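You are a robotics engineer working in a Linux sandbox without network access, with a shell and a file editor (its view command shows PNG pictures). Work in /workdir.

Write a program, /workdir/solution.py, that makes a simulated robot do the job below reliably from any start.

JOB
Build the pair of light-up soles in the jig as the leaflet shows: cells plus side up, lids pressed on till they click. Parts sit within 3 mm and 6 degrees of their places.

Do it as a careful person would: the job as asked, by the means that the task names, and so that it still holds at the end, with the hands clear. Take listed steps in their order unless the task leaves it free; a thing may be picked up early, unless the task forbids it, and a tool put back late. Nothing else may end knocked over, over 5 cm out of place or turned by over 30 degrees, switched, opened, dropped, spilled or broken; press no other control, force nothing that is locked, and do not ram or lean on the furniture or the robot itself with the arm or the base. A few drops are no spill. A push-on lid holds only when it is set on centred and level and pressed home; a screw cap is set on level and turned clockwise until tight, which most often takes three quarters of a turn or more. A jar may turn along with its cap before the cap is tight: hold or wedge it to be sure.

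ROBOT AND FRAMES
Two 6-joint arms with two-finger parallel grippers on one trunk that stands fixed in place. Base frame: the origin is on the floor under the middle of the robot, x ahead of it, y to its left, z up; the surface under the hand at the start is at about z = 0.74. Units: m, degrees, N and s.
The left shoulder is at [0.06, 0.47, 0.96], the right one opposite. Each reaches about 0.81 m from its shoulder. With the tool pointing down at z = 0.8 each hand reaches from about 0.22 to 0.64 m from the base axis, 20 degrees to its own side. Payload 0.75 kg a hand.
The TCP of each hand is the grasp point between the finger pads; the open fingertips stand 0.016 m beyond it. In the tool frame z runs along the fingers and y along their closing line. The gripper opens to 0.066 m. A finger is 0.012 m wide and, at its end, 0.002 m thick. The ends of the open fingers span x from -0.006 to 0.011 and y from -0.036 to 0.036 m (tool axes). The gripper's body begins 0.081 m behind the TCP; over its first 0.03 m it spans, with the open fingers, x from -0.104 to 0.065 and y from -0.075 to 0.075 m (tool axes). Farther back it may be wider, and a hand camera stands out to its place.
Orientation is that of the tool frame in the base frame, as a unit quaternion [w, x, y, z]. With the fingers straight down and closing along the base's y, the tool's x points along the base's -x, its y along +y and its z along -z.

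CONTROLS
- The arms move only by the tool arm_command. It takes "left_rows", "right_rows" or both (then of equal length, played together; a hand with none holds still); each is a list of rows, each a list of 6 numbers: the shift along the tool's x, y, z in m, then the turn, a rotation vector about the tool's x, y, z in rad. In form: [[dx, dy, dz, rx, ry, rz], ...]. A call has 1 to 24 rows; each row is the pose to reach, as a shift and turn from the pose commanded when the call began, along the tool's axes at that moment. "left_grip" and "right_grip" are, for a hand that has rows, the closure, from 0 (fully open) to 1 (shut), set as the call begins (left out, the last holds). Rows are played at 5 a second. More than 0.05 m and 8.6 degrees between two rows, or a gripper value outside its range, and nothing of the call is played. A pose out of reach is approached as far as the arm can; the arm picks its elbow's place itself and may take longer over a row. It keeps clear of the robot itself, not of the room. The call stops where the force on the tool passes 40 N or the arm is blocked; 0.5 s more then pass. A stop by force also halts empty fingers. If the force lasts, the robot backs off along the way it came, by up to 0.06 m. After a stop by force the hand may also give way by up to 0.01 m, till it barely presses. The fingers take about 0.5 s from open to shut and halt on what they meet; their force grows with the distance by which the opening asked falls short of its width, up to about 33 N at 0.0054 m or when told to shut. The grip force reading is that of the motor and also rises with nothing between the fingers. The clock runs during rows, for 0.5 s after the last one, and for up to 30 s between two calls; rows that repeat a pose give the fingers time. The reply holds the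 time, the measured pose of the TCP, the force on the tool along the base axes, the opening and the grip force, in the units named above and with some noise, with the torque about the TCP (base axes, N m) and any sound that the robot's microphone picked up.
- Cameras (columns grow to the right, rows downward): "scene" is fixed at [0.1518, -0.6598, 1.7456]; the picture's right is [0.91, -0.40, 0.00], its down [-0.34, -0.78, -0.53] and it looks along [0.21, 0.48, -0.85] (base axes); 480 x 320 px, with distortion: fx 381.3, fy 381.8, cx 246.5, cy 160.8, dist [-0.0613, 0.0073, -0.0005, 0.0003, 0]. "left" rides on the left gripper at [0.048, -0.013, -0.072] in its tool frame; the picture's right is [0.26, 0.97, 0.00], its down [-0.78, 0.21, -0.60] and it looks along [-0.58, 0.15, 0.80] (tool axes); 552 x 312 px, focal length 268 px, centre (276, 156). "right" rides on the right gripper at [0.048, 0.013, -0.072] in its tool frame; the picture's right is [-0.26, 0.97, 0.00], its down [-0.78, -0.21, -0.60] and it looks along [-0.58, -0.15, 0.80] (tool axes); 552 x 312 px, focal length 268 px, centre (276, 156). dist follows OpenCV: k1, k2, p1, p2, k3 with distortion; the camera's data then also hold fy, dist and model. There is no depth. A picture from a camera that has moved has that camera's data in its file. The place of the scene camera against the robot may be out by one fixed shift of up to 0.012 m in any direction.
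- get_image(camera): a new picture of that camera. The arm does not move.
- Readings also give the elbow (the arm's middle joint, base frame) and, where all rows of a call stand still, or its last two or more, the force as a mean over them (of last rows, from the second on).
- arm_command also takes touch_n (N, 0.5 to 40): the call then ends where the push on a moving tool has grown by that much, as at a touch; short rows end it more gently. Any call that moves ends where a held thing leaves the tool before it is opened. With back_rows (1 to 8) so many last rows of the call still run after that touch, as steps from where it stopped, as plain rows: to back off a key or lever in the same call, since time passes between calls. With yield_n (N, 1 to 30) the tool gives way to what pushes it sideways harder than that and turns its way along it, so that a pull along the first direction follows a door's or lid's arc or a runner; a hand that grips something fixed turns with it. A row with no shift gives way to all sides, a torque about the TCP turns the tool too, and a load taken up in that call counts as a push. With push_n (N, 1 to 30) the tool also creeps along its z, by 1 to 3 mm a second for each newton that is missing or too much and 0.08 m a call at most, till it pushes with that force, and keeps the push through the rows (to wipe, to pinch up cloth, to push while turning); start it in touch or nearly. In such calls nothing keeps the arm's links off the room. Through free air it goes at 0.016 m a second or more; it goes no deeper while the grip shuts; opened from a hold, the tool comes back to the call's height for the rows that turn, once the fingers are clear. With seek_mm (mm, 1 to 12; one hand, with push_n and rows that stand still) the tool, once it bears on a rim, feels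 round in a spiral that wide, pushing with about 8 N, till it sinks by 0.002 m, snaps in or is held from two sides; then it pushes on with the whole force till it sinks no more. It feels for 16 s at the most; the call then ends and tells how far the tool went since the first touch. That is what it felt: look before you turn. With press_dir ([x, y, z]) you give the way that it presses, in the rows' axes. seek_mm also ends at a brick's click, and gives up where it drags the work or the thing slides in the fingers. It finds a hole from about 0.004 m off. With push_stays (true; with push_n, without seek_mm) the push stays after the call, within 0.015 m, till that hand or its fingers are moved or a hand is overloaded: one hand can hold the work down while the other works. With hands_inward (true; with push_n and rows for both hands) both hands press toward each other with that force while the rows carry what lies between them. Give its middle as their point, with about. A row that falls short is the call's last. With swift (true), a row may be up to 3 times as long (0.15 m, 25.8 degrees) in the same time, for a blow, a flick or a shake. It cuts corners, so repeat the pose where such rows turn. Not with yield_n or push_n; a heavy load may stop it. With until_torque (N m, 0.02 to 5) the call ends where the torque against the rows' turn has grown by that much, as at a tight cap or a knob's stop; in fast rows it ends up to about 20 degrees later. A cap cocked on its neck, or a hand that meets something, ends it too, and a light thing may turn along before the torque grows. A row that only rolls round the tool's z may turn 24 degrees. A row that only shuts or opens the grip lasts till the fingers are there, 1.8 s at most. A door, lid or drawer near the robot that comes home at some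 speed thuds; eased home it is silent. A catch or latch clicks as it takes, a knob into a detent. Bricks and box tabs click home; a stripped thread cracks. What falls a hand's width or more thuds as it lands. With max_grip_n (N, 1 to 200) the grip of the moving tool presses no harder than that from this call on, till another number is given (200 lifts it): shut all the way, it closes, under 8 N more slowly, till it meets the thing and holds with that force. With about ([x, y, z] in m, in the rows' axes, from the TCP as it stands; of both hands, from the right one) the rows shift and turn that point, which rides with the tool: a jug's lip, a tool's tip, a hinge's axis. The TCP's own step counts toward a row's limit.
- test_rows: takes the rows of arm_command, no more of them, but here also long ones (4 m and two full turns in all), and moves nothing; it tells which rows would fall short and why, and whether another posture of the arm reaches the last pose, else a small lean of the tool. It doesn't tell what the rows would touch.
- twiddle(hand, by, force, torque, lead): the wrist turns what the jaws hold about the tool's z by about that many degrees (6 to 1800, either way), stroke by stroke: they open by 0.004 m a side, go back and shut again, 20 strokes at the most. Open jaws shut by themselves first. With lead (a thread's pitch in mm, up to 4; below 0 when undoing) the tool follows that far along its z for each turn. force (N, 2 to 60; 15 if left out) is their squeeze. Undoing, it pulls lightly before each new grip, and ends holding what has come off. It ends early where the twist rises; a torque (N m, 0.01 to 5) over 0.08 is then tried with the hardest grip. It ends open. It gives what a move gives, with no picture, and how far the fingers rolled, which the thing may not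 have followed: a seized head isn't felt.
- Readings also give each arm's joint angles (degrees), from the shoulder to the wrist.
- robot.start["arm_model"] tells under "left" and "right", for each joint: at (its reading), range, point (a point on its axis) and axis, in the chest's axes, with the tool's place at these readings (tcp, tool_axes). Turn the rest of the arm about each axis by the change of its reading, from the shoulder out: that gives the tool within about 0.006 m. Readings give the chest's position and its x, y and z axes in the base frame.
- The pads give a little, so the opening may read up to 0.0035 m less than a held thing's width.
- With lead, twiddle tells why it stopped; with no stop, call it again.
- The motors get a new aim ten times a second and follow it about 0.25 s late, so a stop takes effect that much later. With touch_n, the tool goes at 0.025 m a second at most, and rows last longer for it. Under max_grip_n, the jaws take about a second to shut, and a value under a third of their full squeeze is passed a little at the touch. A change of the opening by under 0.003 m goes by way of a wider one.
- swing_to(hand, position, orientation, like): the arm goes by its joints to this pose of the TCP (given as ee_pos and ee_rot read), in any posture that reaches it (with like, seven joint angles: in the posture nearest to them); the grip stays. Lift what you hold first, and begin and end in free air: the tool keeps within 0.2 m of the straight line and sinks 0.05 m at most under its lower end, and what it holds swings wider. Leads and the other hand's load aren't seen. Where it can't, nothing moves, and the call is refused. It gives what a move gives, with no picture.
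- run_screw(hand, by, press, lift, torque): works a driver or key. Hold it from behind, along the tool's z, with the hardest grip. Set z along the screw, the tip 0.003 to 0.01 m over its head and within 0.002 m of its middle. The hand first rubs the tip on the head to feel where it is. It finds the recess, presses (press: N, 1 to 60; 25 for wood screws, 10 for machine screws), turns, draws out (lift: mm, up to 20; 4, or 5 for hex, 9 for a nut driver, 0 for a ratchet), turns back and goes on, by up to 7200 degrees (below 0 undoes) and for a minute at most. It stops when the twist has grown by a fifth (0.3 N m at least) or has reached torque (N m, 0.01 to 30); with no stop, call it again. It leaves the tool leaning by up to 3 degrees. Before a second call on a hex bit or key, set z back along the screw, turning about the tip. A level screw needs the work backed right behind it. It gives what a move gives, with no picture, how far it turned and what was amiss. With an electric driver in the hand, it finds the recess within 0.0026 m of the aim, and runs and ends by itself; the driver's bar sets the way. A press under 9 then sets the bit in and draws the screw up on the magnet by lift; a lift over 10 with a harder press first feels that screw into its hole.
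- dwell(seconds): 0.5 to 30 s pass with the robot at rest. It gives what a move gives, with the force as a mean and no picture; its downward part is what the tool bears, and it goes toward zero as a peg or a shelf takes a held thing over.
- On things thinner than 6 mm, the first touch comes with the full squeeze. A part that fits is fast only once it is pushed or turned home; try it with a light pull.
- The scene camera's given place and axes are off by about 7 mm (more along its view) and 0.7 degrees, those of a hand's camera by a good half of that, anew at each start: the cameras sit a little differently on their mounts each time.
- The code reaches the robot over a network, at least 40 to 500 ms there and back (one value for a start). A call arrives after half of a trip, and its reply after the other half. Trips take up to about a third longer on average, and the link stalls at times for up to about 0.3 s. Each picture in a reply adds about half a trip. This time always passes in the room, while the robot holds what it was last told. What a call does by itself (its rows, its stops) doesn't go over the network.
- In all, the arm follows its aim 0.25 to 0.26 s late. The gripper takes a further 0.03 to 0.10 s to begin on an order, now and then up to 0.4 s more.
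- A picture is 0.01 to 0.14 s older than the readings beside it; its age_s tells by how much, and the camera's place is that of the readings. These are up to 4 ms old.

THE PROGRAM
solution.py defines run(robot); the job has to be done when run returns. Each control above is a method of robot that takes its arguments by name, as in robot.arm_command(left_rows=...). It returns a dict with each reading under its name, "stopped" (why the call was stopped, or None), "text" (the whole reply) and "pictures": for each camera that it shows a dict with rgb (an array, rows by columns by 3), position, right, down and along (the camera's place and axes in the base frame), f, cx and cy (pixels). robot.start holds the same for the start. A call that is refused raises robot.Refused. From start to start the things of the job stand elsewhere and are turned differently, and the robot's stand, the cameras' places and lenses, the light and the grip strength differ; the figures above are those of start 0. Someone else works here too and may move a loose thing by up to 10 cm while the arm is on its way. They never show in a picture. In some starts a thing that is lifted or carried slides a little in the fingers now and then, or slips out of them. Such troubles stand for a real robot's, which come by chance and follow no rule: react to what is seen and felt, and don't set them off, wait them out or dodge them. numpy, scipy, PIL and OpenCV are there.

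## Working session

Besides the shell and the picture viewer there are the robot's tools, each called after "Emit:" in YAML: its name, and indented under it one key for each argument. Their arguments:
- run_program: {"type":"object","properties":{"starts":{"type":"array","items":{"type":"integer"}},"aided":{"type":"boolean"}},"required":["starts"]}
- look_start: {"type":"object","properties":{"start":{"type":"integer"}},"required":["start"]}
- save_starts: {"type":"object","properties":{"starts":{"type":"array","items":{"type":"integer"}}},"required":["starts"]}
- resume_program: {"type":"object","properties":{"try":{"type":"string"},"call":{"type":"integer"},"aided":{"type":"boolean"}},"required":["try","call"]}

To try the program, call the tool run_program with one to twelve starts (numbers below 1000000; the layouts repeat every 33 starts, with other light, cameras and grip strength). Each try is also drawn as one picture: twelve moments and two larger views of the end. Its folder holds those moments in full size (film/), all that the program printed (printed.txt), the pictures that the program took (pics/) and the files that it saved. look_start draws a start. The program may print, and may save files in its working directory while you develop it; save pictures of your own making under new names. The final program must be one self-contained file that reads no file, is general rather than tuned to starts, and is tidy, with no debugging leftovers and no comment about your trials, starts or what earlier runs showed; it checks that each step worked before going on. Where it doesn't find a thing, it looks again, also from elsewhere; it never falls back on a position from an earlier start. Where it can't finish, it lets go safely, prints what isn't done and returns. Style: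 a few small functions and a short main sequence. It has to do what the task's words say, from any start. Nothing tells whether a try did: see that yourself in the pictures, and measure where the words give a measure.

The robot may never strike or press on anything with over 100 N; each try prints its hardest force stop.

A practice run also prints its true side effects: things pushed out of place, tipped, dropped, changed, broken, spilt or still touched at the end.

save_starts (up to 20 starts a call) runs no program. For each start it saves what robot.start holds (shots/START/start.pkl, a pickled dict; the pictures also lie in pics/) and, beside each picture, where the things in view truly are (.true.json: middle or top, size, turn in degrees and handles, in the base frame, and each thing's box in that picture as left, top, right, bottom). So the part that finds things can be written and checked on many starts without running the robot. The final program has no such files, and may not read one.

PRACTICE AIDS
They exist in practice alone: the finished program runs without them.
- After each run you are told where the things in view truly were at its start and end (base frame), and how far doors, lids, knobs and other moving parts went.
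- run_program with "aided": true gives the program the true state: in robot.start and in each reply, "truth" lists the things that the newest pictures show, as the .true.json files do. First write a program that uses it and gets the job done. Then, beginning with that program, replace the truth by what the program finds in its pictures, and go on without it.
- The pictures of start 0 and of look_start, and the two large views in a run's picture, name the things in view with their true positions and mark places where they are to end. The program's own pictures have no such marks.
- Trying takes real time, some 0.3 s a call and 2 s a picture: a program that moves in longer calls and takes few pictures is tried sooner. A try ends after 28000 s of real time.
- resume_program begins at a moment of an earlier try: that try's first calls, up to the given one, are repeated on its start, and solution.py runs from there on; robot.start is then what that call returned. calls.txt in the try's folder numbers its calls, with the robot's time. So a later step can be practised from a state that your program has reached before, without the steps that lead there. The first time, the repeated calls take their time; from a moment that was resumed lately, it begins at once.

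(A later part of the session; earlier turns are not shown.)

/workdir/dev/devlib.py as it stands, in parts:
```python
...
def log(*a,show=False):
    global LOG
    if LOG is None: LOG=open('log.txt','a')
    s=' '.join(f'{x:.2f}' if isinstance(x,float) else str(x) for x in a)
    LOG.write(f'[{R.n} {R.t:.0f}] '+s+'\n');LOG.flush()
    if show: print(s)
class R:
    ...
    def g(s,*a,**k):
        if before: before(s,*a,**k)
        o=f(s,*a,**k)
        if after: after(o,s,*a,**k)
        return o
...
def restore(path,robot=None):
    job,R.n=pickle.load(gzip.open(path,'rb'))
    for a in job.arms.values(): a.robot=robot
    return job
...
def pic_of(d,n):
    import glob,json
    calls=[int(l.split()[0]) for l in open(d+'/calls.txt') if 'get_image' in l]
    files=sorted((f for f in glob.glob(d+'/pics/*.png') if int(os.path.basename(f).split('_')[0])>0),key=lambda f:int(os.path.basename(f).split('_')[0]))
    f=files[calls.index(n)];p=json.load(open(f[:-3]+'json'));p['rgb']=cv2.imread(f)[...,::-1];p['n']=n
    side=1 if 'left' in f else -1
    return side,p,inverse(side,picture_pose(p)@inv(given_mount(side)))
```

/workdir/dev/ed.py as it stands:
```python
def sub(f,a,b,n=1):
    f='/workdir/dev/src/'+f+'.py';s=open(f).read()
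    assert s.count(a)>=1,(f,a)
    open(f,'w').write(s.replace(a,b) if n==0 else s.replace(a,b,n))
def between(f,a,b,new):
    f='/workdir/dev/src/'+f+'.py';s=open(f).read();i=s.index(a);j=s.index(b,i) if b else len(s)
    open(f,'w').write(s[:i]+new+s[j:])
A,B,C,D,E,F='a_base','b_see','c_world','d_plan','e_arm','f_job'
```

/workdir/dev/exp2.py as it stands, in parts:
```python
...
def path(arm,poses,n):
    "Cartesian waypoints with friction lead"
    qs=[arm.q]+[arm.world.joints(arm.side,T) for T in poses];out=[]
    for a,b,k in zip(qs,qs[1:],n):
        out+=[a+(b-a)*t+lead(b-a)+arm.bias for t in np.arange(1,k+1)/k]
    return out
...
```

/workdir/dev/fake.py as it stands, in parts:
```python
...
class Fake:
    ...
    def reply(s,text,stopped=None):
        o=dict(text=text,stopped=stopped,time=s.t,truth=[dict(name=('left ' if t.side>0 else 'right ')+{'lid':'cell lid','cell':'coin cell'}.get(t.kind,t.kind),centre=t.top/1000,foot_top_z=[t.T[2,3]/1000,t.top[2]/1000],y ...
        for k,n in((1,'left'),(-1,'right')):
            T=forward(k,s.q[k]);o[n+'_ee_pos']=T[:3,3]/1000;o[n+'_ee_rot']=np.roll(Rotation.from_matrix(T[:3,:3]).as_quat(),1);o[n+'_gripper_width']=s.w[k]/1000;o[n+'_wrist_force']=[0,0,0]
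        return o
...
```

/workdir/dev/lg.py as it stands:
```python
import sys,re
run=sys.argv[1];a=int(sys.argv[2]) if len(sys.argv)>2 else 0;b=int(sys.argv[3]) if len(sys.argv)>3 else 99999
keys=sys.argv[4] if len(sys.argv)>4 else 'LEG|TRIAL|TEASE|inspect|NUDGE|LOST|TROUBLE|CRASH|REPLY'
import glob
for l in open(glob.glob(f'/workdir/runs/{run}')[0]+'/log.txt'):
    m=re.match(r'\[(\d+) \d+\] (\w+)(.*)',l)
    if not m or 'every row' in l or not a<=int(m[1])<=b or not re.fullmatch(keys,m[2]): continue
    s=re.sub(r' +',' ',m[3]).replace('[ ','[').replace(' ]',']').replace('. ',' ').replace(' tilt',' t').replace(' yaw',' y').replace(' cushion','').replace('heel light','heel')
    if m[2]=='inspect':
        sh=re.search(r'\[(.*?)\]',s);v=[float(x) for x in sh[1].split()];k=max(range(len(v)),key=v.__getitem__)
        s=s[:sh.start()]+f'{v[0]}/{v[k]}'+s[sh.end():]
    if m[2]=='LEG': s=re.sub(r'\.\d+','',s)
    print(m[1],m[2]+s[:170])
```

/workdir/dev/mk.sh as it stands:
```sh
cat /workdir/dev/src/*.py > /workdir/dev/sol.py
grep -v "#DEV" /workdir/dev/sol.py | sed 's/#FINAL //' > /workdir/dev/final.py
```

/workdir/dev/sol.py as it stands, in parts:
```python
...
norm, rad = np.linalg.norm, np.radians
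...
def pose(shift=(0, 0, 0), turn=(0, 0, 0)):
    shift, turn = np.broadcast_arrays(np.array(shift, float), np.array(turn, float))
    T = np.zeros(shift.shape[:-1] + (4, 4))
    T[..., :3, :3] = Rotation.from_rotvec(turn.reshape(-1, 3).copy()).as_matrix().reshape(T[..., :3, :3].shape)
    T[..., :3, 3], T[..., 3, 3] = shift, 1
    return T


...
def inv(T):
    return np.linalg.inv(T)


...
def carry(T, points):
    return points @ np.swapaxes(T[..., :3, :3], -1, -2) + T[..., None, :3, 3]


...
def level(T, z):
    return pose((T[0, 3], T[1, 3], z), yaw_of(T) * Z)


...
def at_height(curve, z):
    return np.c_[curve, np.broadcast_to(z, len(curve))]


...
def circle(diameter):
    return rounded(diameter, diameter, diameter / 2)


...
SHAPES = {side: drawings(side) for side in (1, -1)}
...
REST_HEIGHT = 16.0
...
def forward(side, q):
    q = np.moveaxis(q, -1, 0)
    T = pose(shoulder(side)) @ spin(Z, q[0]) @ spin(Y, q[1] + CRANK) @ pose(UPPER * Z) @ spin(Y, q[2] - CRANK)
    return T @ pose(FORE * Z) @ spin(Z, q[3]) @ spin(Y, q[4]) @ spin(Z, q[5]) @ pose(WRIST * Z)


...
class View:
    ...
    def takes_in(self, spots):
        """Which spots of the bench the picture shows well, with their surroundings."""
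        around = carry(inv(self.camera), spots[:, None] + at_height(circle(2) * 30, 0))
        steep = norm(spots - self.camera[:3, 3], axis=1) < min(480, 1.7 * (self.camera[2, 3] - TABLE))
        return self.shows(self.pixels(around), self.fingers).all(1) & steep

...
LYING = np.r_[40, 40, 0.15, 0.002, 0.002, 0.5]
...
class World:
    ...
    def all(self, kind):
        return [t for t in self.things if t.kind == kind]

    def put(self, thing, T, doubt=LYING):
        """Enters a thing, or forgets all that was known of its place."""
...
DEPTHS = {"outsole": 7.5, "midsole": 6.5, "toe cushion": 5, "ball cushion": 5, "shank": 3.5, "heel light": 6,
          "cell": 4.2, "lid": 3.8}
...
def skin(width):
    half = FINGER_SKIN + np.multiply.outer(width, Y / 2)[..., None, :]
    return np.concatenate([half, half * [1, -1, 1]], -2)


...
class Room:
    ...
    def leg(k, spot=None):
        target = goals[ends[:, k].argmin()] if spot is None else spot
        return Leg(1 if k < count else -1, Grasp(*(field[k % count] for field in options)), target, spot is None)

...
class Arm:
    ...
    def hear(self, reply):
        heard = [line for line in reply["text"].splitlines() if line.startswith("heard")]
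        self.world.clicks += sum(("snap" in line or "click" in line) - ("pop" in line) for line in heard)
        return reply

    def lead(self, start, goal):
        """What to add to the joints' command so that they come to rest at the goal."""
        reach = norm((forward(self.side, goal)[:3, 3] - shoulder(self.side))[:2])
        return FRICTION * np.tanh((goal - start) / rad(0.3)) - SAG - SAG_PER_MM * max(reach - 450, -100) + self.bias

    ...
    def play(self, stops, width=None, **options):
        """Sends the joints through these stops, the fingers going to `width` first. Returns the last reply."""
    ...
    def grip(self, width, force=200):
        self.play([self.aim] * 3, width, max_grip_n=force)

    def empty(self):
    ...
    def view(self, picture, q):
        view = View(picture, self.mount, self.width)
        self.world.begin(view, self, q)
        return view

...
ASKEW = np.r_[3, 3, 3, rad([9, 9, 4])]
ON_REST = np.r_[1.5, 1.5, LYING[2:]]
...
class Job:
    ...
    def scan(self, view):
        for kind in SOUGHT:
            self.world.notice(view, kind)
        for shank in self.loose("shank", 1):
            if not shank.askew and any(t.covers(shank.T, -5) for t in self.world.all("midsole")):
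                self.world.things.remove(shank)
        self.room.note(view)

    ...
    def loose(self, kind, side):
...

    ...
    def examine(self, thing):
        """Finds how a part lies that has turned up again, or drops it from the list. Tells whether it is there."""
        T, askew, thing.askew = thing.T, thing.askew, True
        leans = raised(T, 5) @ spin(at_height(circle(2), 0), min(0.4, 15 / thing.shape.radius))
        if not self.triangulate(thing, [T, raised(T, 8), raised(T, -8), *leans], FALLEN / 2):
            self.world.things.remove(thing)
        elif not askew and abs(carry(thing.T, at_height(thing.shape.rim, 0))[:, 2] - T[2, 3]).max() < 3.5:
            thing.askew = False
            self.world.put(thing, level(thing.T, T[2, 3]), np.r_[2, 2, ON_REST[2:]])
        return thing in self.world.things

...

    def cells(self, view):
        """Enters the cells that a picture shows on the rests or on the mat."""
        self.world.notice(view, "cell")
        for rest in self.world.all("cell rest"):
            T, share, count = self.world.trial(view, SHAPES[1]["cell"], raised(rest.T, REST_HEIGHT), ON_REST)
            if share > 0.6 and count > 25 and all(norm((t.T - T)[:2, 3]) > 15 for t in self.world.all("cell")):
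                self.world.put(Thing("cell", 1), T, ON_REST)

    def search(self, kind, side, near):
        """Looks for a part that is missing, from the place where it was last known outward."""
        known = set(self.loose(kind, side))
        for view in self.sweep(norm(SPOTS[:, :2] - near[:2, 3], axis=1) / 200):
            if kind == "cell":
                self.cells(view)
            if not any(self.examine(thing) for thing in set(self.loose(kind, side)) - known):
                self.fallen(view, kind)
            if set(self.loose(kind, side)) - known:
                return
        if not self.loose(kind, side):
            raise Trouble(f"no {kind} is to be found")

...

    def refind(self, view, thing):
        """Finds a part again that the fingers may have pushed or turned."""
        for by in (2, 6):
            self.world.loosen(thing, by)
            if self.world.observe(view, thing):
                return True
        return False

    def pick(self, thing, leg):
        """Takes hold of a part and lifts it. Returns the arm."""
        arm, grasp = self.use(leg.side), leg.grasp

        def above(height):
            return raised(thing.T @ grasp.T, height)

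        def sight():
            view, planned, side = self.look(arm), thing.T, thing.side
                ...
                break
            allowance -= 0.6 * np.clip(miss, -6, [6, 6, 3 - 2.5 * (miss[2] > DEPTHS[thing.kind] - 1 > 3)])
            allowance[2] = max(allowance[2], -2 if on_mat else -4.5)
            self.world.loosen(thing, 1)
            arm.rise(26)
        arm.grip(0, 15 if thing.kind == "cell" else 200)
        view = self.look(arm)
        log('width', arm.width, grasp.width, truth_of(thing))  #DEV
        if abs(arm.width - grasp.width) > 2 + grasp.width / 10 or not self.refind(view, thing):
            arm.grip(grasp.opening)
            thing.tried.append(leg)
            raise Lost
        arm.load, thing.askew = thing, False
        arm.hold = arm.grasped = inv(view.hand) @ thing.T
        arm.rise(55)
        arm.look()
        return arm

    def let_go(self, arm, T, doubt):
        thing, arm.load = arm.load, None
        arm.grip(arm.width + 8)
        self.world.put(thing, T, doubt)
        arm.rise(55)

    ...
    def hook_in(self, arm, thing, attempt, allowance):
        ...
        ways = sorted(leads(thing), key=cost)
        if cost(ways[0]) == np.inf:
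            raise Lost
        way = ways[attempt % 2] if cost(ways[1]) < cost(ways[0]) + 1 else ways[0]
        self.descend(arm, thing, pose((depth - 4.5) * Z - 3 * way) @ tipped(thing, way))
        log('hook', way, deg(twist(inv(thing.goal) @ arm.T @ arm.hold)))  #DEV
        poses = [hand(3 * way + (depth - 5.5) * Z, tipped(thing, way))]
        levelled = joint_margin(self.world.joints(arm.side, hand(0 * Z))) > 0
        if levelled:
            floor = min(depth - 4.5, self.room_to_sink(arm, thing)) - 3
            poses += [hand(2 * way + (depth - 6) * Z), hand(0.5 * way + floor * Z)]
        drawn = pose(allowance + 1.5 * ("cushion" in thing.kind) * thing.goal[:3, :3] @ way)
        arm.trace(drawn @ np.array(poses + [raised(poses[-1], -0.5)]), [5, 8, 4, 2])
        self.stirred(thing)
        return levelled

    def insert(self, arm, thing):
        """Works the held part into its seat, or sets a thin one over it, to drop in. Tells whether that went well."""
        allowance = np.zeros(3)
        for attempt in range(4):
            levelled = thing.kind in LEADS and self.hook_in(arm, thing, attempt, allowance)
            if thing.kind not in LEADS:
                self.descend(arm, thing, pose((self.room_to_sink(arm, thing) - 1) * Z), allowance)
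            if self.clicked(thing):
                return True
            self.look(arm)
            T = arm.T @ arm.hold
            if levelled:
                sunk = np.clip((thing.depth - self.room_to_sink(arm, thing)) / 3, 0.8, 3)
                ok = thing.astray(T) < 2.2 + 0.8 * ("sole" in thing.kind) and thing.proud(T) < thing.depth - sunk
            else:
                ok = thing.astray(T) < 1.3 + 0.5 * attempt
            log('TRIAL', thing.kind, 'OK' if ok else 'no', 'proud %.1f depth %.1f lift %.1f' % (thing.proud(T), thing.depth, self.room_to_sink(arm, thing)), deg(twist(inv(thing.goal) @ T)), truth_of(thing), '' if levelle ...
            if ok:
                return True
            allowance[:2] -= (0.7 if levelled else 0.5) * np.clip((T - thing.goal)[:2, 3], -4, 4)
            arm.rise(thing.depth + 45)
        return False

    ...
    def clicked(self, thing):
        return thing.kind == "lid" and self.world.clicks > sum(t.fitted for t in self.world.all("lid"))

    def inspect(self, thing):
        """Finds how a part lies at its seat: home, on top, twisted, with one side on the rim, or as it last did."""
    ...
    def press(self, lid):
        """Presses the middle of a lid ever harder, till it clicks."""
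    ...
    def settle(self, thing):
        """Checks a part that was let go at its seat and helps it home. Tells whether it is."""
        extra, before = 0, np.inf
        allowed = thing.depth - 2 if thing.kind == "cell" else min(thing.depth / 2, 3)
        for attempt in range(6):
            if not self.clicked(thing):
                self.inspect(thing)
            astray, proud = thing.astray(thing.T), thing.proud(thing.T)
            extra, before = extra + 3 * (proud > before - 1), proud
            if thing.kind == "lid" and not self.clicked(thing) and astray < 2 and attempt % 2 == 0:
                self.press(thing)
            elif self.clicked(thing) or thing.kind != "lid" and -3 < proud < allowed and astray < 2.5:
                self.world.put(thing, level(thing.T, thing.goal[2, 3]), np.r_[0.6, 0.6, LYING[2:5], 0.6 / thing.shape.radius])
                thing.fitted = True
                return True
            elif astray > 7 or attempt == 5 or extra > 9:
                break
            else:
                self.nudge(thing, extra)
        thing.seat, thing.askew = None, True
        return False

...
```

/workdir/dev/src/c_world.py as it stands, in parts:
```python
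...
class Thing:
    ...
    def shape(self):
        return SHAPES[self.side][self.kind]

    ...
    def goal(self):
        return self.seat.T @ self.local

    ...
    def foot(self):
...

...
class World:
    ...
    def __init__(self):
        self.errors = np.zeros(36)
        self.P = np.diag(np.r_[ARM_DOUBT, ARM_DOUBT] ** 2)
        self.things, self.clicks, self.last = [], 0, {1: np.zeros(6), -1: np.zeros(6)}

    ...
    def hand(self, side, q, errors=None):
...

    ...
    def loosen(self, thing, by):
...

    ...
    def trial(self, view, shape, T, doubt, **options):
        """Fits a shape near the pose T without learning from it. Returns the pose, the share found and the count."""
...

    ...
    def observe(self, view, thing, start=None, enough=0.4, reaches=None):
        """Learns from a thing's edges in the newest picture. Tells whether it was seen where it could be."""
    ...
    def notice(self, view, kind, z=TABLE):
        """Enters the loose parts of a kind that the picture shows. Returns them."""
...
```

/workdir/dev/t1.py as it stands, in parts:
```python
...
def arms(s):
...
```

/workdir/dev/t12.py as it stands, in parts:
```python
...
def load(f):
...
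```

```bash
cd /workdir; python3 dev/lg.py 023_start30 900 1260 'LEG|LOST|TRIAL|inspect|NUDGE|press|RESYNC|BARRED|REPLY|TROUBLE|SAVED|hook' | cut -c1-150 | head -70
```

```text
909 inspect lid 8.6/8.6 [1.8 0.6 1.1 0.9 -0 -0.] proud 1.28 <378 76 z26-36 y40 t0>
916 REPLY None ['heard: snap']
917 press 5 [1.4 -0 -0.1 0.1 -0.1 0.1] [-0.7, 1.0, 11.9]
918 SAVED lid1
918 LEG lid -1 -1 True 25 18 [383 -28 764] cost 0
949 hook [1 0 0.] [-1.2 -3.8 6 -0.7 11.3 -0.3]
952 TRIAL lid no proud 3.6 depth 3.5 lift 2.8 [1.2 -2.5 3.4 -0.9 -0.6 1.2] <380 -26 z29-39 y-103 t2> 
960 hook [1 -0.3 0.] [-1.8 -3.6 5.9 2.3 11.1 -0.2]
963 TRIAL lid no proud 3.5 depth 3.5 lift 2.8 [0.8 -2 3.3 -0.9 -0.6 0.3] <379 -26 z28-39 y-104 t2> 
971 hook [1 0 0.] [-2.1 -1.5 5.7 -0.4 11.7 -0.4]
974 TRIAL lid no proud 3.4 depth 3.5 lift 2.8 [-0.1 0.1 3.2 -0.6 -0.6 0.9] <377 -26 z29-39 y-104 t2> 
982 hook [1 -0.3 0.] [-1 -1.6 6.2 2.6 11.3 0.]
985 TRIAL lid no proud 3.7 depth 3.5 lift 2.8 [1.2 -1 3.4 -1.1 -0.8 -0.4] <378 -25 z29-40 y-105 t3> 
998 LEG lid -1 -1 True 25 6 [384 -27 764] cost 0
1021 hook [-1 0.3 0.] [2 -1.3 5.8 -3.1 -11.3 0.2]
1024 TRIAL lid no proud 2.8 depth 3.5 lift 2.4 [-0.7 0.9 2.7 0.4 -0.1 0.7] <378 -24 z28-37 y96 t0> 
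1032 hook [-0.9 0.5 0.] [2.1 -0.5 5.6 -5.6 -10.1 -0.2]
1035 TRIAL lid no proud 3.0 depth 3.5 lift 2.4 [-0.3 1.1 2.8 0.6 0.2 -0.2] <379 -25 z28-37 y96 t0> 
1043 hook [-1 0.3 0.] [1.8 -0.8 5.3 -3 -11.5 0.1]
1046 TRIAL lid no proud 2.9 depth 3.5 lift 2.5 [-0.6 0.5 2.8 0.7 -0.1 0.7] <378 -25 z28-37 y96 t0> 
1054 hook [-0.9 0.5 0.] [1.1 -1.6 5.7 -6.1 -10.5 0.1]
1057 TRIAL lid no proud 2.9 depth 3.5 lift 2.5 [-0.4 0.8 2.8 0.6 0.1 0.2] <378 -25 z28-37 y95 t0> 
1067 LEG lid -1 -1 True 25 6 [385 -26 764] cost 0
1090 hook [0 -1 0.] [-0.2 1.6 5 11.8 0.2 -0.1]
1093 TRIAL lid no proud 2.8 depth 3.5 lift 2.5 [-1 -0.9 2.6 -0.3 0.6 0.4] <379 -24 z27-37 y-6 t0> 
1101 hook [-0.3 -1 0.] [0.8 1.9 5.6 11.4 -2.9 -0.2]
1104 TRIAL lid no proud 3.0 depth 3.5 lift 2.4 [-1 -0.6 2.8 -0.5 1 0.2] <379 -25 z27-37 y-6 t0> 
1112 hook [0 -1 0.] [-1.3 0.4 5.2 11.6 0.3 -0.3]
1115 TRIAL lid no proud 3.0 depth 3.5 lift 2.5 [-0.5 0.2 2.8 -0.1 0.8 -0.5] <378 -26 z27-37 y-5 t0> 
1123 hook [-0.3 -1 0.] [0.7 2.5 5.7 11.6 -3.3 -0.2]
1126 TRIAL lid no proud 3.0 depth 3.5 lift 2.5 [-0.7 0 2.8 -0.3 0.9 0.2] <379 -26 z27-37 y-5 t0> 
1137 LEG lid -1 -1 True 25 6 [385 -26 764] cost 0
1160 hook [-0 1 0.] [-1 -1.8 5.1 -12.2 -0.1 0.3]
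1163 TRIAL lid no proud 3.0 depth 3.5 lift 2.5 [1.6 0.4 2.8 0.1 -0.9 1.] <379 -24 z28-38 y175 t1> 
1171 hook [0.3 1 0.] [0.4 -2.8 5.1 -11.3 2.9 0.1]
1174 TRIAL lid no proud 2.9 depth 3.5 lift 2.5 [1.5 0.2 2.7 -0.3 -0.8 0.3] <379 -25 z28-38 y175 t1> 
1182 hook [-0 1 0.] [0 -3.8 5.2 -12.1 0.3 -0.1]
1185 TRIAL lid no proud 2.9 depth 3.5 lift 2.5 [0.8 -0 2.8 0.1 -0.6 0.9] <379 -25 z28-38 y175 t1> 
1193 hook [0.3 1 0.] [0.1 -2.9 4.9 -11.7 2.8 0.1]
1196 TRIAL lid no proud 2.9 depth 3.5 lift 2.5 [0.7 -0.2 2.7 -0 -0.8 -0.1] <379 -25 z28-38 y174 t1> 
1206 LEG lid -1 -1 True 25 6 [384 -25 764] cost 0
1229 hook [-1 0 0.] [3.1 -1.2 4.6 -0.3 -12 -0.1]
1232 TRIAL lid OK proud 1.4 depth 3.5 lift 1.2 [0 -1.3 1.3 -0.4 0.3 0.3] <378 -24 z27-38 y-26 t2> 
1244 inspect lid 8.6/8.6 [-0.4 1.2 1.3 -0.8 1 0.] proud 1.54 <378 -26 z26-36 y-17 t0>
1252 REPLY None ['heard: snap']
1252 press 5 [0.6 2.8 2.1 0.7 -0.3 -0.4] [-1.7, -2.6, 11.6]
1253 SAVED lid-1
```

```bash
cd /workdir; grep MOUNT runs/023_start30/log.txt; python3 dev/lg.py 023_start30 918 1020 'LEG|miss|width|follow|pic|glide' | cut -c1-150 | head -48; for s in 20 21 23 24 25 26 27 28 29 30 31 32; do echo -n "$s: "; grep -h TRIAL runs/023_start$s/log.txt | awk '{for(i=1;i<=NF;i++) if($i=="lift") v=$(i+1); k=$4; if(k=="lid"||k=="cell"||k=="shank") printf "%s%s ", substr(k,1,1), v}'; echo; done
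```

```text
[24 30] MOUNT 1.00 [-0.3  0.6 -2.9  0.   0.  -0. ]
[54 66] MOUNT 1.00 [ 1.5 -3.5 -9.9 -0.  -0.  -0.1]
918 LEG lid -1 -1 True 25 18 [383 -28 764] cost 0
925 pic 925 lid:0.95/52/1
926 glide [688.5 -314.2 788.9] err [-0 3.9 1.3 0.4 0.2 0.1]
928 pic 928 lid:0.90/52/0
929 glide [688.6 -314.2 760.9] err [0.4 0.4 1.8 0 -0.2 0.5]
929 miss [0.9 -0.5 -1.6] 1.82
932 pic 932 lid:0.89/52/0
933 glide [688.1 -314.6 759.8] err [0.8 0.5 1 0.1 0.1 -0.3]
933 miss [0.5 -0.1 0.3] -0.14
936 width 24.10 25.30 <690 -312 z0-10 y167 t1>
936 pic 936 lid:0.82/31/0
939 follow 1 [96.5 85.6 79.6] [-0.1 0 0 -0 -0.1 0.]
945 follow 1 [93 81.7 75.8] [0 0.1 0 -0 0 0.]
945 pic 945 jig:0.97/47/0 midsole:0.90/77/6 heel:0.79/71/2
946 glide [383.9 -33.5 807.1] err [2.9 -2.2 1.8 0 -0.5 -0.1]
948 follow 1 [90.1 80.7 73.8] [0 0 0 -0 0.1 0.]
948 pic 948 jig:0.95/49/2 midsole:0.92/66/8 heel:0.81/50/1
949 glide [383.9 -33.5 783.1] err [3.5 1.4 4.8 0.8 -0.7 -0.2]
952 follow 1 [90.8 77.7 66.4] [-0 -0 -0.1 -0 -0.1 -0.]
952 pic 952 jig:0.93/31/0 midsole:0.97/53/1 heel:0.89/37/2
956 follow 1 [92.3 81 72.8] [-0 0.1 0 -0 -0 0.]
956 pic 956 jig:0.96/45/0 midsole:0.92/70/0 heel:0.87/66/4
957 glide [384.4 -33.4 807.1] err [2 0.1 2.9 0.5 -0.4 -0.]
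959 follow 1 [91.9 79.1 73.7] [0 0 0 -0 0.1 0.]
959 pic 959 jig:0.94/38/0 midsole:0.97/52/0 heel:0.92/46/1
960 glide [384.4 -33.4 783.1] err [4.1 0.7 4.8 0.5 -0.8 -0.1]
963 follow 1 [88.7 77.6 66.] [-0 -0 -0.1 -0 -0.1 -0.]
963 pic 963 jig:0.95/30/0 midsole:0.93/53/1 heel:0.88/38/1
967 follow 1 [88.6 79.6 73.] [0 0.1 0 0 0.1 0.]
967 pic 967 jig:0.96/44/0 midsole:0.93/72/1 heel:0.87/68/2
968 glide [384.3 -32.9 807.1] err [0.5 -0.4 -0.5 -0.1 -0.2 -0.1]
970 follow 1 [91.3 79.9 74.7] [0 0 0 -0 0.1 0.]
970 pic 970 jig:0.93/41/0 midsole:0.98/50/0 heel:0.94/40/1
971 glide [384.3 -32.8 783.1] err [1.4 0.6 4.6 0.2 -0.4 -0.3]
974 follow 1 [87.3 75.6 67.6] [0 -0 -0 -0 -0.1 -0.]
974 pic 974 jig:0.92/30/0 midsole:0.95/53/2 heel:0.90/38/2
978 follow 1 [91.6 82.3 76.7] [-0 0.1 0 -0 -0 0.]
978 pic 978 jig:0.95/43/0 midsole:0.95/68/1 heel:0.82/65/2
979 glide [384.4 -32.2 807.1] err [-1.2 -1 -1.9 -0.3 0.4 -0.1]
981 follow 1 [87.7 75.1 69.5] [0.1 0.1 0.1 -0 0 0.]
981 pic 981 jig:0.93/39/0 midsole:0.97/46/0 heel:0.92/35/1
982 glide [384.5 -32.2 783.1] err [2.2 1.5 5.1 0.3 -0.5 0.1]
985 follow 1 [92.4 81.4 67.7] [0 -0 -0.1 -0 -0.1 -0.]
985 pic 985 jig:0.93/32/0 midsole:0.94/53/1 heel:0.84/38/0
992 follow 1 [95.7 82.2 77.9] [-0.1 0 -0 -0 0 0.]
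992 pic 992 jig:0.75/39/0 midsole:0.99/44/1 heel:0.88/49/0
993 glide [394.5 -140 778.6] err [0.9 -2.1 2 -0 -0.6 0.]
995 follow 1 [95 80.7 74.9] [-0.1 0 -0 -0 0 -0.]
20: s4.2 s6.8 s9.4 s6.3 s2.9 c13.8 c7.4 l0.0 
21: s3.5 s2.5 c9.8 c9.8 c8.6 
23: s3.6 s3.2 c13.4 c8.0 c8.0 l0.0 
24: s3.9 s3.9 s4.8 c10.4 c10.2 c10.1 c10.1 l0.0 
25: s3.6 s4.7 s4.7 s4.7 c9.4 c9.4 c8.2 c8.2 
26: s5.3 s1.5 s4.0 c8.9 c10.2 c10.2 c10.2 c9.2 l0.0 
27: s4.2 s5.9 s5.8 c9.9 c9.6 l0.0 
28: s6.1 s5.9 s4.9 s6.7 c10.1 c10.1 c8.8 c8.9 c8.9 
29: s4.5 s2.7 c10.5 c10.5 c9.0 c9.1 l0.0 
30: s4.0 s4.0 s6.0 s6.0 s6.0 c9.1 c8.6 c14.0 c14.0 l0.0 l2.8 l2.8 l2.8 l2.8 l2.4 l2.4 l2.5 l2.5 l2.5 l2.4 l2.5 l2.5 l2.5 l2.5 l2.5 l2.5 l1.2 
31: s2.3 s3.5 s5.4 s2.7 s4.9 c10.8 c8.3 c8.3 l0.0 
32: s3.3 s3.4 c12.7 c12.7 c12.7 c11.7 l0.9 
```

```bash
cd /workdir; cat > dev/gz.py <<'E'
import sys,glob,re
sys.path.insert(0,'/workdir/dev')
from devlib import *
for d in sorted(glob.glob(f'/workdir/runs/{sys.argv[1]}')):
    N=[];f=open(d+'/notes.pkl','rb')
    while True:
        try: N.append(pickle.load(f))
        except EOFError: break
    out=[]
    for l in open(d+'/log.txt'):
        m=re.match(r'\[(\d+) \d+\] (\w+) (.*)',l)
        if not m: continue
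        if m[2]=='miss': ms=float(m[3].split()[-1])
        if m[2]=='LEG': leg=re.match(r'([a-z ]+) (-?1) (-?1) (\w+) ([\d.]+) (-?[\d.]+)',m[3])
        if m[2]=='width':
            n=int(m[1]);g=[a for a in N if a[1]=='glide' and a[0]<=n][-1];fo=[a for a in N if a[1]=='follow' and n<a[0]<n+6]
            if not fo or leg[1] not in('cell','lid','shank'): continue
            side,p,q=pic_of(d,n);dz=(forward(side,q)-forward(side,g[7]))[2,3]
            k,s,mount,w,H=fo[0][2:7];depth=SHAPES[1][k].height-carry(inv(H),skin(w))[:,2].min()
            out.append(f'{k[0]}{side:+d} l{float(leg[6]):.0f} m{ms:.1f} dz{dz:.1f} deeper{depth-DEPTHS[k]:.1f}')
    print(d[-2:],' | '.join(out))
E
python3 dev/gz.py '023_start*'; grep -h MOUNT runs/023_start*/log.txt | cut -d' ' -f4-
```

```text
20 s+1 l-0 m0.7 dz-0.8 deeper-0.7 | s-1 l-12 m0.3 dz-0.5 deeper-0.7 | c+1 l6 m0.9 dz-5.9 deeper5.2 | c-1 l6 m0.8 dz0.3 deeper-0.6 | l+1 l6 m-0.6 dz-0.7 deeper1.6 | l-1 l12 m0.9 dz0.1 deeper-0.2
21 s+1 l-6 m1.1 dz-1.7 deeper-0.1 | s-1 l-0 m0.8 dz-0.1 deeper-1.4 | c+1 l-0 m-1.3 dz-0.5 deeper1.1 | c-1 l-0 m-0.5 dz-0.4 deeper0.0 | l+1 l6 m1.0 dz-0.8 deeper0.2 | l-1 l6 m1.2 dz-0.3 deeper-0.4
23 s+1 l-6 m0.1 dz-0.5 deeper-0.3 | s-1 l-12 m-0.0 dz0.0 deeper-0.8 | c+1 l6 m-0.9 dz-3.5 deeper4.7 | c-1 l-0 m0.3 dz-0.3 deeper-0.6 | l+1 l6 m0.8 dz-0.7 deeper0.2 | l-1 l24 m-0.7 dz-0.1 deeper1.0
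24 s+1 l-0 m-0.3 dz-0.6 deeper0.1 | s-1 l-12 m-0.1 dz-0.8 deeper0.0 | c+1 l-0 m-0.9 dz-1.6 deeper1.8 | c-1 l6 m0.1 dz-2.0 deeper2.2 | l+1 l6 m1.0 dz-0.2 deeper-0.6 | l-1 l6 m0.4 dz-1.0 deeper1.0 | l+1 l6 m1.7 dz-0.7 deeper-1.0
25 s+1 l-0 m0.4 dz-0.9 deeper-0.3 | s+1 l-12 m-1.2 dz-0.2 deeper0.8 | c+1 l-0 m-0.2 dz-1.6 deeper0.8 | c-1 l12 m0.2 dz-1.2 deeper1.3 | l+1 l12 m1.1 dz-0.7 deeper0.1 | l-1 l12 m0.2 dz-0.3 deeper0.4
26 s+1 l-0 m1.0 dz-1.1 deeper-0.6 | s-1 l-6 m0.6 dz-1.0 deeper0.0 | c+1 l-0 m-0.6 dz-0.4 deeper0.3 | c-1 l6 m-0.1 dz-0.7 deeper1.3 | l+1 l6 m-0.0 dz-0.3 deeper0.6 | l-1 l18 m1.9 dz-1.6 deeper0.1 | l-1 l-42 m0.2 dz-0.7 deeper-0.1 | l-1 l6 m1.2 dz-0.6 deeper-0.0
27 s+1 l-12 m-0.8 dz-0.4 deeper0.6 | s-1 l-18 m-1.2 dz-1.1 deeper1.4 | c+1 l6 m1.1 dz-1.8 deeper1.1 | c-1 l-0 m-0.2 dz-1.6 deeper1.1 | l+1 l24 m-0.2 dz-0.2 deeper0.9 | l-1 l6 m-0.4 dz-1.0 deeper1.7
28 s+1 l-0 m0.3 dz-1.6 deeper0.5 | s+1 l-6 m-0.6 dz-1.0 deeper1.1 | c+1 l-0 m0.2 dz-2.4 deeper1.5 | c-1 l18 m-0.4 dz0.7 deeper0.2 | l+1 l12 m0.6 dz-0.4 deeper-0.1 | l-1 l30 m0.8 dz1.3 deeper-1.8
29 s+1 l-0 m-1.2 dz-0.1 deeper0.6 | s-1 l-12 m0.3 dz0.0 deeper-1.1 | c+1 l6 m-0.4 dz-1.3 deeper1.9 | c-1 l6 m0.0 dz-0.2 deeper0.3 | l+1 l6 m-1.3 dz-0.2 deeper1.7 | l-1 l6 m0.4 dz0.3 deeper-0.3
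30 s+1 l-0 m-0.6 dz-0.2 deeper0.1 | s-1 l-0 m0.3 dz-2.9 deeper2.0 | c+1 l-0 m0.5 dz-0.3 deeper-0.7 | c-1 l6 m0.2 dz-5.2 deeper5.5 | l+1 l6 m-0.3 dz-0.6 deeper1.4 | l-1 l18 m-0.1 dz-3.9 deeper4.7 | l-1 l6 m-0.4 dz-3.7 deeper4.4 | l-1 l6 m-0.1 dz-3.8 deeper4.4 | l-1 l6 m-1.3 dz-3.0 deeper4.4 | l-1 l6 m0.5 dz-3.7 deeper3.6
31 s+1 l-0 m1.1 dz-0.4 deeper-1.5 | s+1 l-6 m0.3 dz-0.4 deeper-0.2 | c+1 l-0 m0.3 dz-3.4 deeper2.3 | c-1 l12 m1.2 dz-0.6 deeper-0.2 | l+1 l6 m0.1 dz-0.8 deeper1.0 | l-1 l24 m1.1 dz0.6 deeper-1.2
32 s+1 l-12 m1.2 dz-0.8 deeper-1.1 | s-1 l-6 m-0.7 dz0.1 deeper-0.4 | c+1 l6 m-0.2 dz-2.8 deeper3.4 | c-1 l6 m-0.3 dz-3.2 deeper3.6 | l+1 l6 m-0.6 dz-1.0 deeper1.8 | l-1 l6 m-0.1 dz-0.2 deeper0.5
1.00 [ 4.2  1.  -7.9 -0.1  0.1  0.3]
1.00 [ 1.4 -0.2 -2.6 -0.1 -0.  -0.2]
1.00 [-0.5 -4.1  4.9  0.1  0.  -0.1]
1.00 [-2.4  4.1  3.   0.  -0.  -0.1]
1.00 [-3.6  2.7 -6.   0.1  0.  -0.3]
1.00 [ 2.1  2.4 -4.8  0.1 -0.1  0.3]
1.00 [-2.5  2.4  2.4 -0.1  0.   0.2]
1.00 [-3.8 -2.  -9.8  0.  -0.   0.1]
1.00 [-1.5  0.6  2.  -0.  -0.  -0.1]
1.00 [ 1.4 -0.6  1.1  0.  -0.   0. ]
0.99 [ 1.2  2.   0.1  0.1  0.1 -0.1]
1.00 [ 0.2 -0.6  3.2  0.  -0.1  0.3]
1.00 [-1.5  2.4  3.2 -0.1  0.   0.1]
1.00 [-1.8  4.8 -2.9  0.1 -0.1  0.3]
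1.00 [ 3.4 -4.8  1.5  0.   0.  -0.4]
1.00 [ 2.8 -0.2  1.2 -0.  -0.  -0.1]
1.00 [-1.9 -0.7  0.2 -0.1 -0.   0.1]
1.00 [ 1.6  1.  -2.5  0.  -0.   0.2]
1.00 [-0.3  0.6 -2.9  0.   0.  -0. ]
1.00 [ 1.5 -3.5 -9.9 -0.  -0.  -0.1]
1.00 [ 0.5 -1.2 -1.  -0.   0.1 -0.1]
1.00 [ 0.5 -0.1  0.  -0.   0.  -0.1]
1.00 [ 1.7 -3.   3.7 -0.   0.1 -0.3]
1.00 [ 2.8  1.1 -5.1  0.1 -0.1  0. ]
```

```bash
cd /workdir; for s in 20 21 25 29 30; do echo "== $s"; python3 dev/lg.py 023_start$s 0 2000 'LEG|LOST|width|miss|BARRED|REPLY|pic' | grep -B4 -A0 LOST | cut -c1-140; done; python3 dev/lg.py 023_start20 735 760 'TRIAL|REPLY|glide' | cut -c1-150
```

```text
== 20
438 pic 438 shank:0.85/73/0
439 miss [0.8 1.2 0.1] -0.06
442 width 39.10 39.80 <571 483 z0-9 y44 t0>
442 pic 442 shank:0.44/51/2 shank:0.45/51/0
443 LOST shank <571 483 z0-9 y44 t0>
--
476 pic 476 shank:0.91/73/0
477 miss [0.7 1.3 -1.2] 1.23
480 width 38.80 39.80 <573 480 z0-9 y43 t0>
480 pic 480 shank:0.41/52/1 shank:0.44/52/0
481 LOST shank <573 480 z0-9 y43 t0>
== 21
324 pic 324 jig:0.84/119/2 midsole:0.99/35/0
326 pic 326 jig:0.76/75/1
329 LEG toe -1 -1 True 29 12 [503 -77 763] cost 0
333 pic 333 jig:0.83/90/1 midsole:0.99/36/0 toe:0.97/91/0 toe:0.97/91/0
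335 LOST toe <236 149 z0-9 y-68 t0>
--
436 pic 436 jig:0.87/19/0 shank:0.92/73/0
437 miss [0.1 -0.6 -0.1] 0.06
439 width 14.60 16.01 <265 -241 z0-9 y64 t0>
439 pic 439 shank:0.42/46/2 shank:0.42/47/0
440 LOST shank <265 -241 z0-9 y64 t0>
== 25
112 pic 112 jig:0.86/116/1 outsole:0.94/177/2
114 pic 114 jig:0.97/100/1 outsole:0.97/129/3
114 LEG midsole 1 -1 False 55 12 [440 35 762] cost 2
119 pic 119 jig:0.71/33/0 midsole:0.97/248/2
121 LOST midsole <517 -276 z0-18 y-100 t0>
--
511 miss [1.6 1 -1.3] 1.49
513 width 18.40 19.78 <634 457 z16-19 y-74 t0>
513 pic 513 cell:0.72/24/1
514 REPLY stopped in row 4 (left hand): the held thing left the tool; the commanded pose is now the measured one []
514 LOST cell <633 459 z16-19 y-75 t0>
== 29
131 LEG outsole 1 1 True 62 -0 [440 123 747] cost 1
131 pic 131 shank:0.92/73/0 heel:0.91/133/1 lid:0.98/53/0
133 REPLY None ["left hand would fall short: row 1 (row 1: the arm would meet the robot's body; short by 0.003 m and 0.0 degrees; no clear p
133 BARRED
133 LOST outsole <247 325 z0-14 y-11 t0>
--
388 pic 388 jig:0.73/54/0 toe:0.98/91/0 toe:0.99/91/0
389 miss [-0.3 -2.3 -1.] 0.85
391 width 0.00 49.00 <259 -29 z0-9 y-165 t0>
391 pic 391 jig:0.65/14/0
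392 LOST toe <259 -29 z0-9 y-165 t0>
== 30
62 pic 62 jig:0.92/103/2
67 pic 67 jig:0.98/133/7 jig:0.98/133/0
70 LEG outsole 1 1 True 62 6 [441 76 747] cost 0
70 pic 70 jig:0.91/310/4 jig:0.91/310/0 outsole:0.90/258/3
74 LOST outsole <469 254 z0-14 y-109 t0>
--
273 pic 273 jig:0.92/157/3 midsole:0.96/442/1
273 LEG ball 1 1 True 52 -0 [472 76 763] cost 0
277 REPLY None ["left hand would fall short: row 1 (row 1: the arm would meet the robot's body; short by 0.009 m and 0.0 degrees; no clear p
277 BARRED
277 LOST ball <231 363 z0-9 y-77 t0>
--
282 pic 282 jig:0.77/74/1 midsole:0.86/72/3 cell rest:0.62/45/0 ball:0.94/122/0 toe:0.88/113/0
291 LEG ball 1 1 True 26 -0 [472 76 763] cost 1
294 REPLY None ["left hand would fall short: row 1 (row 1: the arm would meet the robot's body; short by 0.008 m and 0.0 degrees; no clear p
294 BARRED
294 LOST ball <231 363 z0-9 y-77 t0>
735 glide [632.7 -320.2 798.7] err [2.9 0.2 3 0.8 -0.5 -0.4]
737 glide [632.8 -320.3 770.7] err [-1.7 0.8 -1.5 0.2 0 0.2]
740 glide [633.8 -320.7 771.6] err [-0.8 2.7 -0.1 0.2 0.2 0.3]
750 glide [378.9 16.1 807.7] err [-2.1 -1 -0.3 -0.4 0.4 0.4]
752 glide [379.1 16.1 783.7] err [-0.5 0.5 1.6 -0.2 0 0.1]
753 TRIAL cell OK proud 7.7 depth 7.5 lift 7.4 [-0.7 0.8 7.7 -0.3 0 0.1] <378 24 z28-35 y-90 t9> unlevelled
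754 REPLY stopped in row 1 (right hand): the force on the tool passed its limit at 40 N (the readings are from after the stop); the commanded pose is 
```

```bash
cd /workdir; python3 dev/lg.py 022_start1 640 1000 'LEG|LOST|width|inspect|PLUS|TURN|TROUBLE' | cut -c1-150 | head -20; ls runs/022_start1/ov | sed 's/.jpg//' | sort -n | awk '$1>645 && $1<760' | tr '\n' ' '
```

```text
647 LOST cell <588 -272 z-1-10 y-165 t164>
667 inspect cell 8.1/8.1 [1.2 0.2 1.1 -6.8 -12.6 0.] proud None <588 -272 z-1-10 y-165 t164>
670 PLUS 0.0011315346 <588 -272 z-1-10 y-165 t164>
674 PLUS 0.013505936 <588 -272 z-1-10 y-165 t164>
678 PLUS 0.0012402534 <588 -272 z-1-10 y-165 t164>
678 TURN -1 -42.00 [260 -415 748.4]
688 LOST cell <588 -272 z-1-10 y-165 t164>
777 TROUBLE cell -1 no cell is to be found
781 LEG lid 1 1 True 25 6 [379 174 765] cost 0
790 width 24.10 25.30 <267 481 z0-10 y-72 t1>
800 TROUBLE lid -1 the cell must go in first
647 649 651 653 656 658 660 664 667 670 674 678 683 685 688 692 694 696 698 700 702 704 706 708 710 712 714 716 720 722 724 727 734 738 740 742 745 750 754 756 758 
```

```bash
cd /workdir; python3 dev/lg.py 022_start1 647 720 'pic' | cut -c1-120 | grep "cell:" ; python3 - <<'E'
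import sys
sys.path.insert(0,'/workdir/dev')
from devlib import *
d='runs/022_start1';L=[]
job=restore(d+'/cell1.pkl.gz')
for n in (649,651,653,656,660,664,667,670,674,683,685,688,692,694,696):
    side,p,q=pic_of(d,n);cam=job.world.hand(side,q)@job.arms[side].mount
    P=carry(inv(cam),np.array([[588,-272,745.]]))[0];u=p['f']*P[:2]/P[2]+[p['cx'],p['cy']];r=int(45*p['f']/P[2])
    im=cv2.getRectSubPix(np.ascontiguousarray(p['rgb'][...,::-1]),(2*r,2*r),tuple(map(float,u)));im=cv2.resize(im,(280,280),interpolation=cv2.INTER_CUBIC);cv2.putText(im,str(n),(3,20),0,.7,(0,255,255),2);L.append(im)
cv2.imwrite('v/a.png',np.vstack([np.hstack(L[i:i+5]) for i in (0,5,10)]))
E
```

```text
647 pic 647 cell:0.52/41/0
658 pic 658 jig:1.00/17/0 lid:0.95/52/5 cell:0.87/24/0
670 pic 670 cell:0.69/30/0
674 pic 674 cell:0.71/27/0
678 pic 678 cell:0.83/29/1
683 pic 683 cell:0.68/17/1
685 pic 685 cell:0.61/39/1
688 pic 688 cell:0.48/38/1
```

View /workdir/v/a.png

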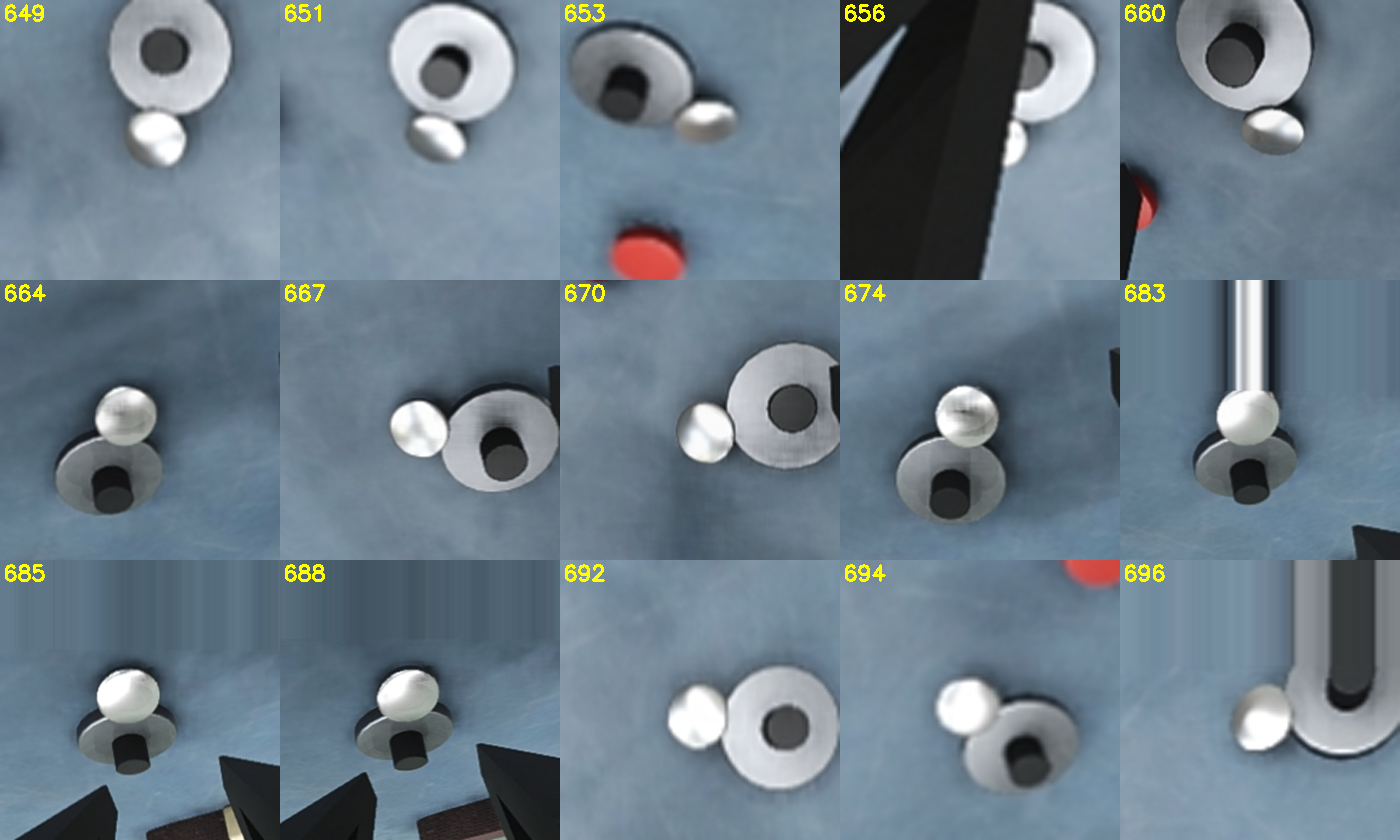

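```bash
cd /workdir; cp -r dev/src dev/src_023; cat > dev/e25.py <<'E'
import sys
sys.path.insert(0,'/workdir/dev')
from ed import *
sub(C,"self.things, self.clicks, self.last = [], 0,","self.things, self.click, self.last = [], False,")
sub(E,'''        heard = [line for line in reply["text"].splitlines() if line.startswith("heard")]
        self.world.clicks += sum(("snap" in line or "click" in line) - ("pop" in line) for line in heard)
''','''        for line in reply["text"].splitlines():
            if line.startswith("heard") and any(sound in line for sound in ("snap", "click", "pop")):
                self.world.click = "pop" not in line
''')
sub(F,'''thing.kind == "lid" and self.world.clicks > sum(t.fitted for t in self.world.all("lid"))''','''thing.kind == "lid" and self.world.click''')
sub(F,'''        allowance = np.zeros(3)
        for attempt in range(4):
''','''        allowance, self.world.click = np.zeros(3), False
        for attempt in range(4):
''')
sub(E,'''        self.play([self.aim] * 3, width, max_grip_n=force)
''','''        """Moves the fingers, with the joints' command eased so that the hand neither creeps on nor presses."""
        for _ in range(2):
            eased = (self.aim + self.q + self.lead(self.q, self.q)) / 2
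            if not self.play([eased] * 3, width, max_grip_n=force)["stopped"]:
                break
''')
between(F,'''            if levelled:
                sunk = np.clip(''','''            log('TRIAL',''','''            sunk = np.clip(thing.depth - thing.proud(T), 0, 3) * levelled
            ok = thing.astray(T) < 1.3 + 0.4 * attempt + sunk and not ("sole" in thing.kind and levelled and sunk < 2)
''')
sub(F,'''        if abs(arm.width - grasp.width) > 2 + grasp.width / 10 or not self.refind(view, thing):
            arm.grip(grasp.opening)
            thing.tried.append(leg)
            raise Lost
        arm.load, thing.askew = thing, False
        arm.hold = arm.grasped = inv(view.hand) @ thing.T
''','''        if abs(arm.width - grasp.width) > 2 + grasp.width / 10:
            arm.grip(grasp.opening)
            thing.tried.append(leg)
            raise Lost
        arm.hold = arm.grasped = self.hold_on(view, thing, grasp)
        arm.load, thing.askew = thing, False
''')
between(F,'''    def refind(self''','''    def pick(self''','''    def hold_on(self, view, thing, grasp):
        """A part's pose in the fingers, which may have pushed or turned it. Unseen, it counts as centred by them."""
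        for by in (2, 6):
            self.world.loosen(thing, by)
            if self.world.observe(view, thing):
                return inv(view.hand) @ thing.T
        hold = inv(view.hand) @ thing.T
        return pose(-(hold @ grasp.T)[1, 3] * Y) @ hold

''')
sub(F,"arm.grip(arm.width + 8)",'''arm.grip(arm.width + (5 if thing.kind == "cell" else 8))''')
between(F,'''        extra, before = 0, np.inf''','''            elif astray > 7''','''        extra, before = 0, np.inf
        allowed = {"cell": thing.depth - 2, "lid": -3}.get(thing.kind, min(thing.depth / 2, 3))
        for attempt in range(6):
            if not self.clicked(thing):
                self.inspect(thing)
            astray, proud = thing.astray(thing.T), thing.proud(thing.T)
            extra, before = extra + 3 * (proud > before - 1), proud
            if self.clicked(thing) or -3 < proud < allowed and astray < 3:
                self.world.put(thing, level(thing.T, thing.goal[2, 3]), np.r_[0.6, 0.6, LYING[2:5], 0.6 / thing.shape.radius])
                thing.fitted = True
                return True
            if thing.kind == "lid" and (astray < 3 if proud < 2.3 else astray < 2 and attempt % 2 == 0):
                self.press(thing)
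                allowed = 1 if allowed < 0 else 2.3
''')
sub(F,'''        """Checks a part that was let go at its seat and helps it home. Tells whether it is."""
''','''        """Checks a part that was let go at its seat and helps it home. Tells whether it is.

        The microphone can miss a click, so a lid also counts as home if it lies right down after a firm press.
        """
''')
sub(F,'''        elif not askew and abs(carry(thing.T, at_height(thing.shape.rim, 0))[:, 2] - T[2, 3]).max() < 3.5:
''','''        elif not askew and abs(thing.T[2, 3] - T[2, 3]) < 2.5 and norm(thing.T[2, :2]) < min(0.15, 3 / thing.shape.radius):
''')
between(F,'''    def cells(self''','''    def search(self''','''    def cells(self, view):
        """Enters the cells that a picture shows on the mat, on a rest or fallen at its foot."""
        self.world.notice(view, "cell")
        places = [(REST_HEIGHT * Z, ON_REST)] + [(p, ASKEW) for d in (32, 44, 56) for p in at_height(circle(d)[::4], 2)]
        for rest in self.world.all("cell rest"):
            for place, doubt in places * int(view.takes_in(rest.T[None, :3, 3])[0]):
                T, share, count = self.world.trial(view, SHAPES[1]["cell"], rest.T @ pose(place), doubt)
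                if share > 0.7 and count > 25 and all(norm((t.T - T)[:2, 3]) > 15 for t in self.world.all("cell")):
                    self.world.put(cell := Thing("cell", 1), T, doubt)
                    cell.askew = doubt is ASKEW

''')
E
python3 dev/e25.py && sh dev/mk.sh && cat > dev/t9.py <<'E'
import sys
sys.path.insert(0,'/workdir/dev')
from devlib import *
d='runs/022_start1'
job=restore(d+'/cell1.pkl.gz');w=job.world
for n in (649,651,653,656,658,660,692,694,696,698,700,702,704,706,708,710,712,714,716,720):
    for c in job.loose('cell',1): w.things.remove(c)
    side,p,q=pic_of(d,n);arm=job.arms[side];arm.width=66;v=arm.view(p,q);R.last=None;job.scan(v);t0=time.time();job.cells(v)
    print(n,round(time.time()-t0,2),[(c.T[:3,3].round(),c.askew) for c in job.loose('cell',1)],[v.takes_in(r.T[None,:3,3])[0] for r in w.all('cell rest')])
E
cd /workdir; python3 dev/t9.py
```

```text
649 0.84 [(array([ 586., -276.,  741.]), True)] [np.False_, np.True_]
651 0.51 [(array([ 588., -278.,  744.]), True)] [np.False_, np.True_]
653 0.53 [(array([ 586., -275.,  740.]), True)] [np.False_, np.True_]
656 0.01 [] [np.False_, np.False_]
658 0.05 [(array([ 585., -276.,  740.]), False)] [np.False_, np.False_]
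660 0.0 [] [np.False_, np.False_]
692 0.67 [(array([ 586., -277.,  741.]), True)] [np.False_, np.True_]
694 0.78 [(array([ 608., -277.,  742.]), True), (array([ 586., -277.,  740.]), True)] [np.False_, np.True_]
696 0.01 [] [np.False_, np.False_]
698 0.78 [(array([ 587., -277.,  742.]), True)] [np.False_, np.True_]
700 0.79 [(array([ 586., -276.,  741.]), True)] [np.False_, np.True_]
702 0.02 [] [np.False_, np.False_]
704 0.01 [] [np.False_, np.False_]
706 0.0 [] [np.False_, np.False_]
708 0.86 [(array([ 603., -277.,  743.]), True), (array([ 593., -290.,  742.]), True), (array([ 585., -275.,  742.]), True)] [np.False_, np.True_]
710 0.0 [] [np.False_, np.False_]
712 0.0 [] [np.False_, np.False_]
714 0.02 [] [np.False_, np.False_]
716 0.0 [] [np.False_, np.False_]
720 0.0 [] [np.False_, np.False_]
```

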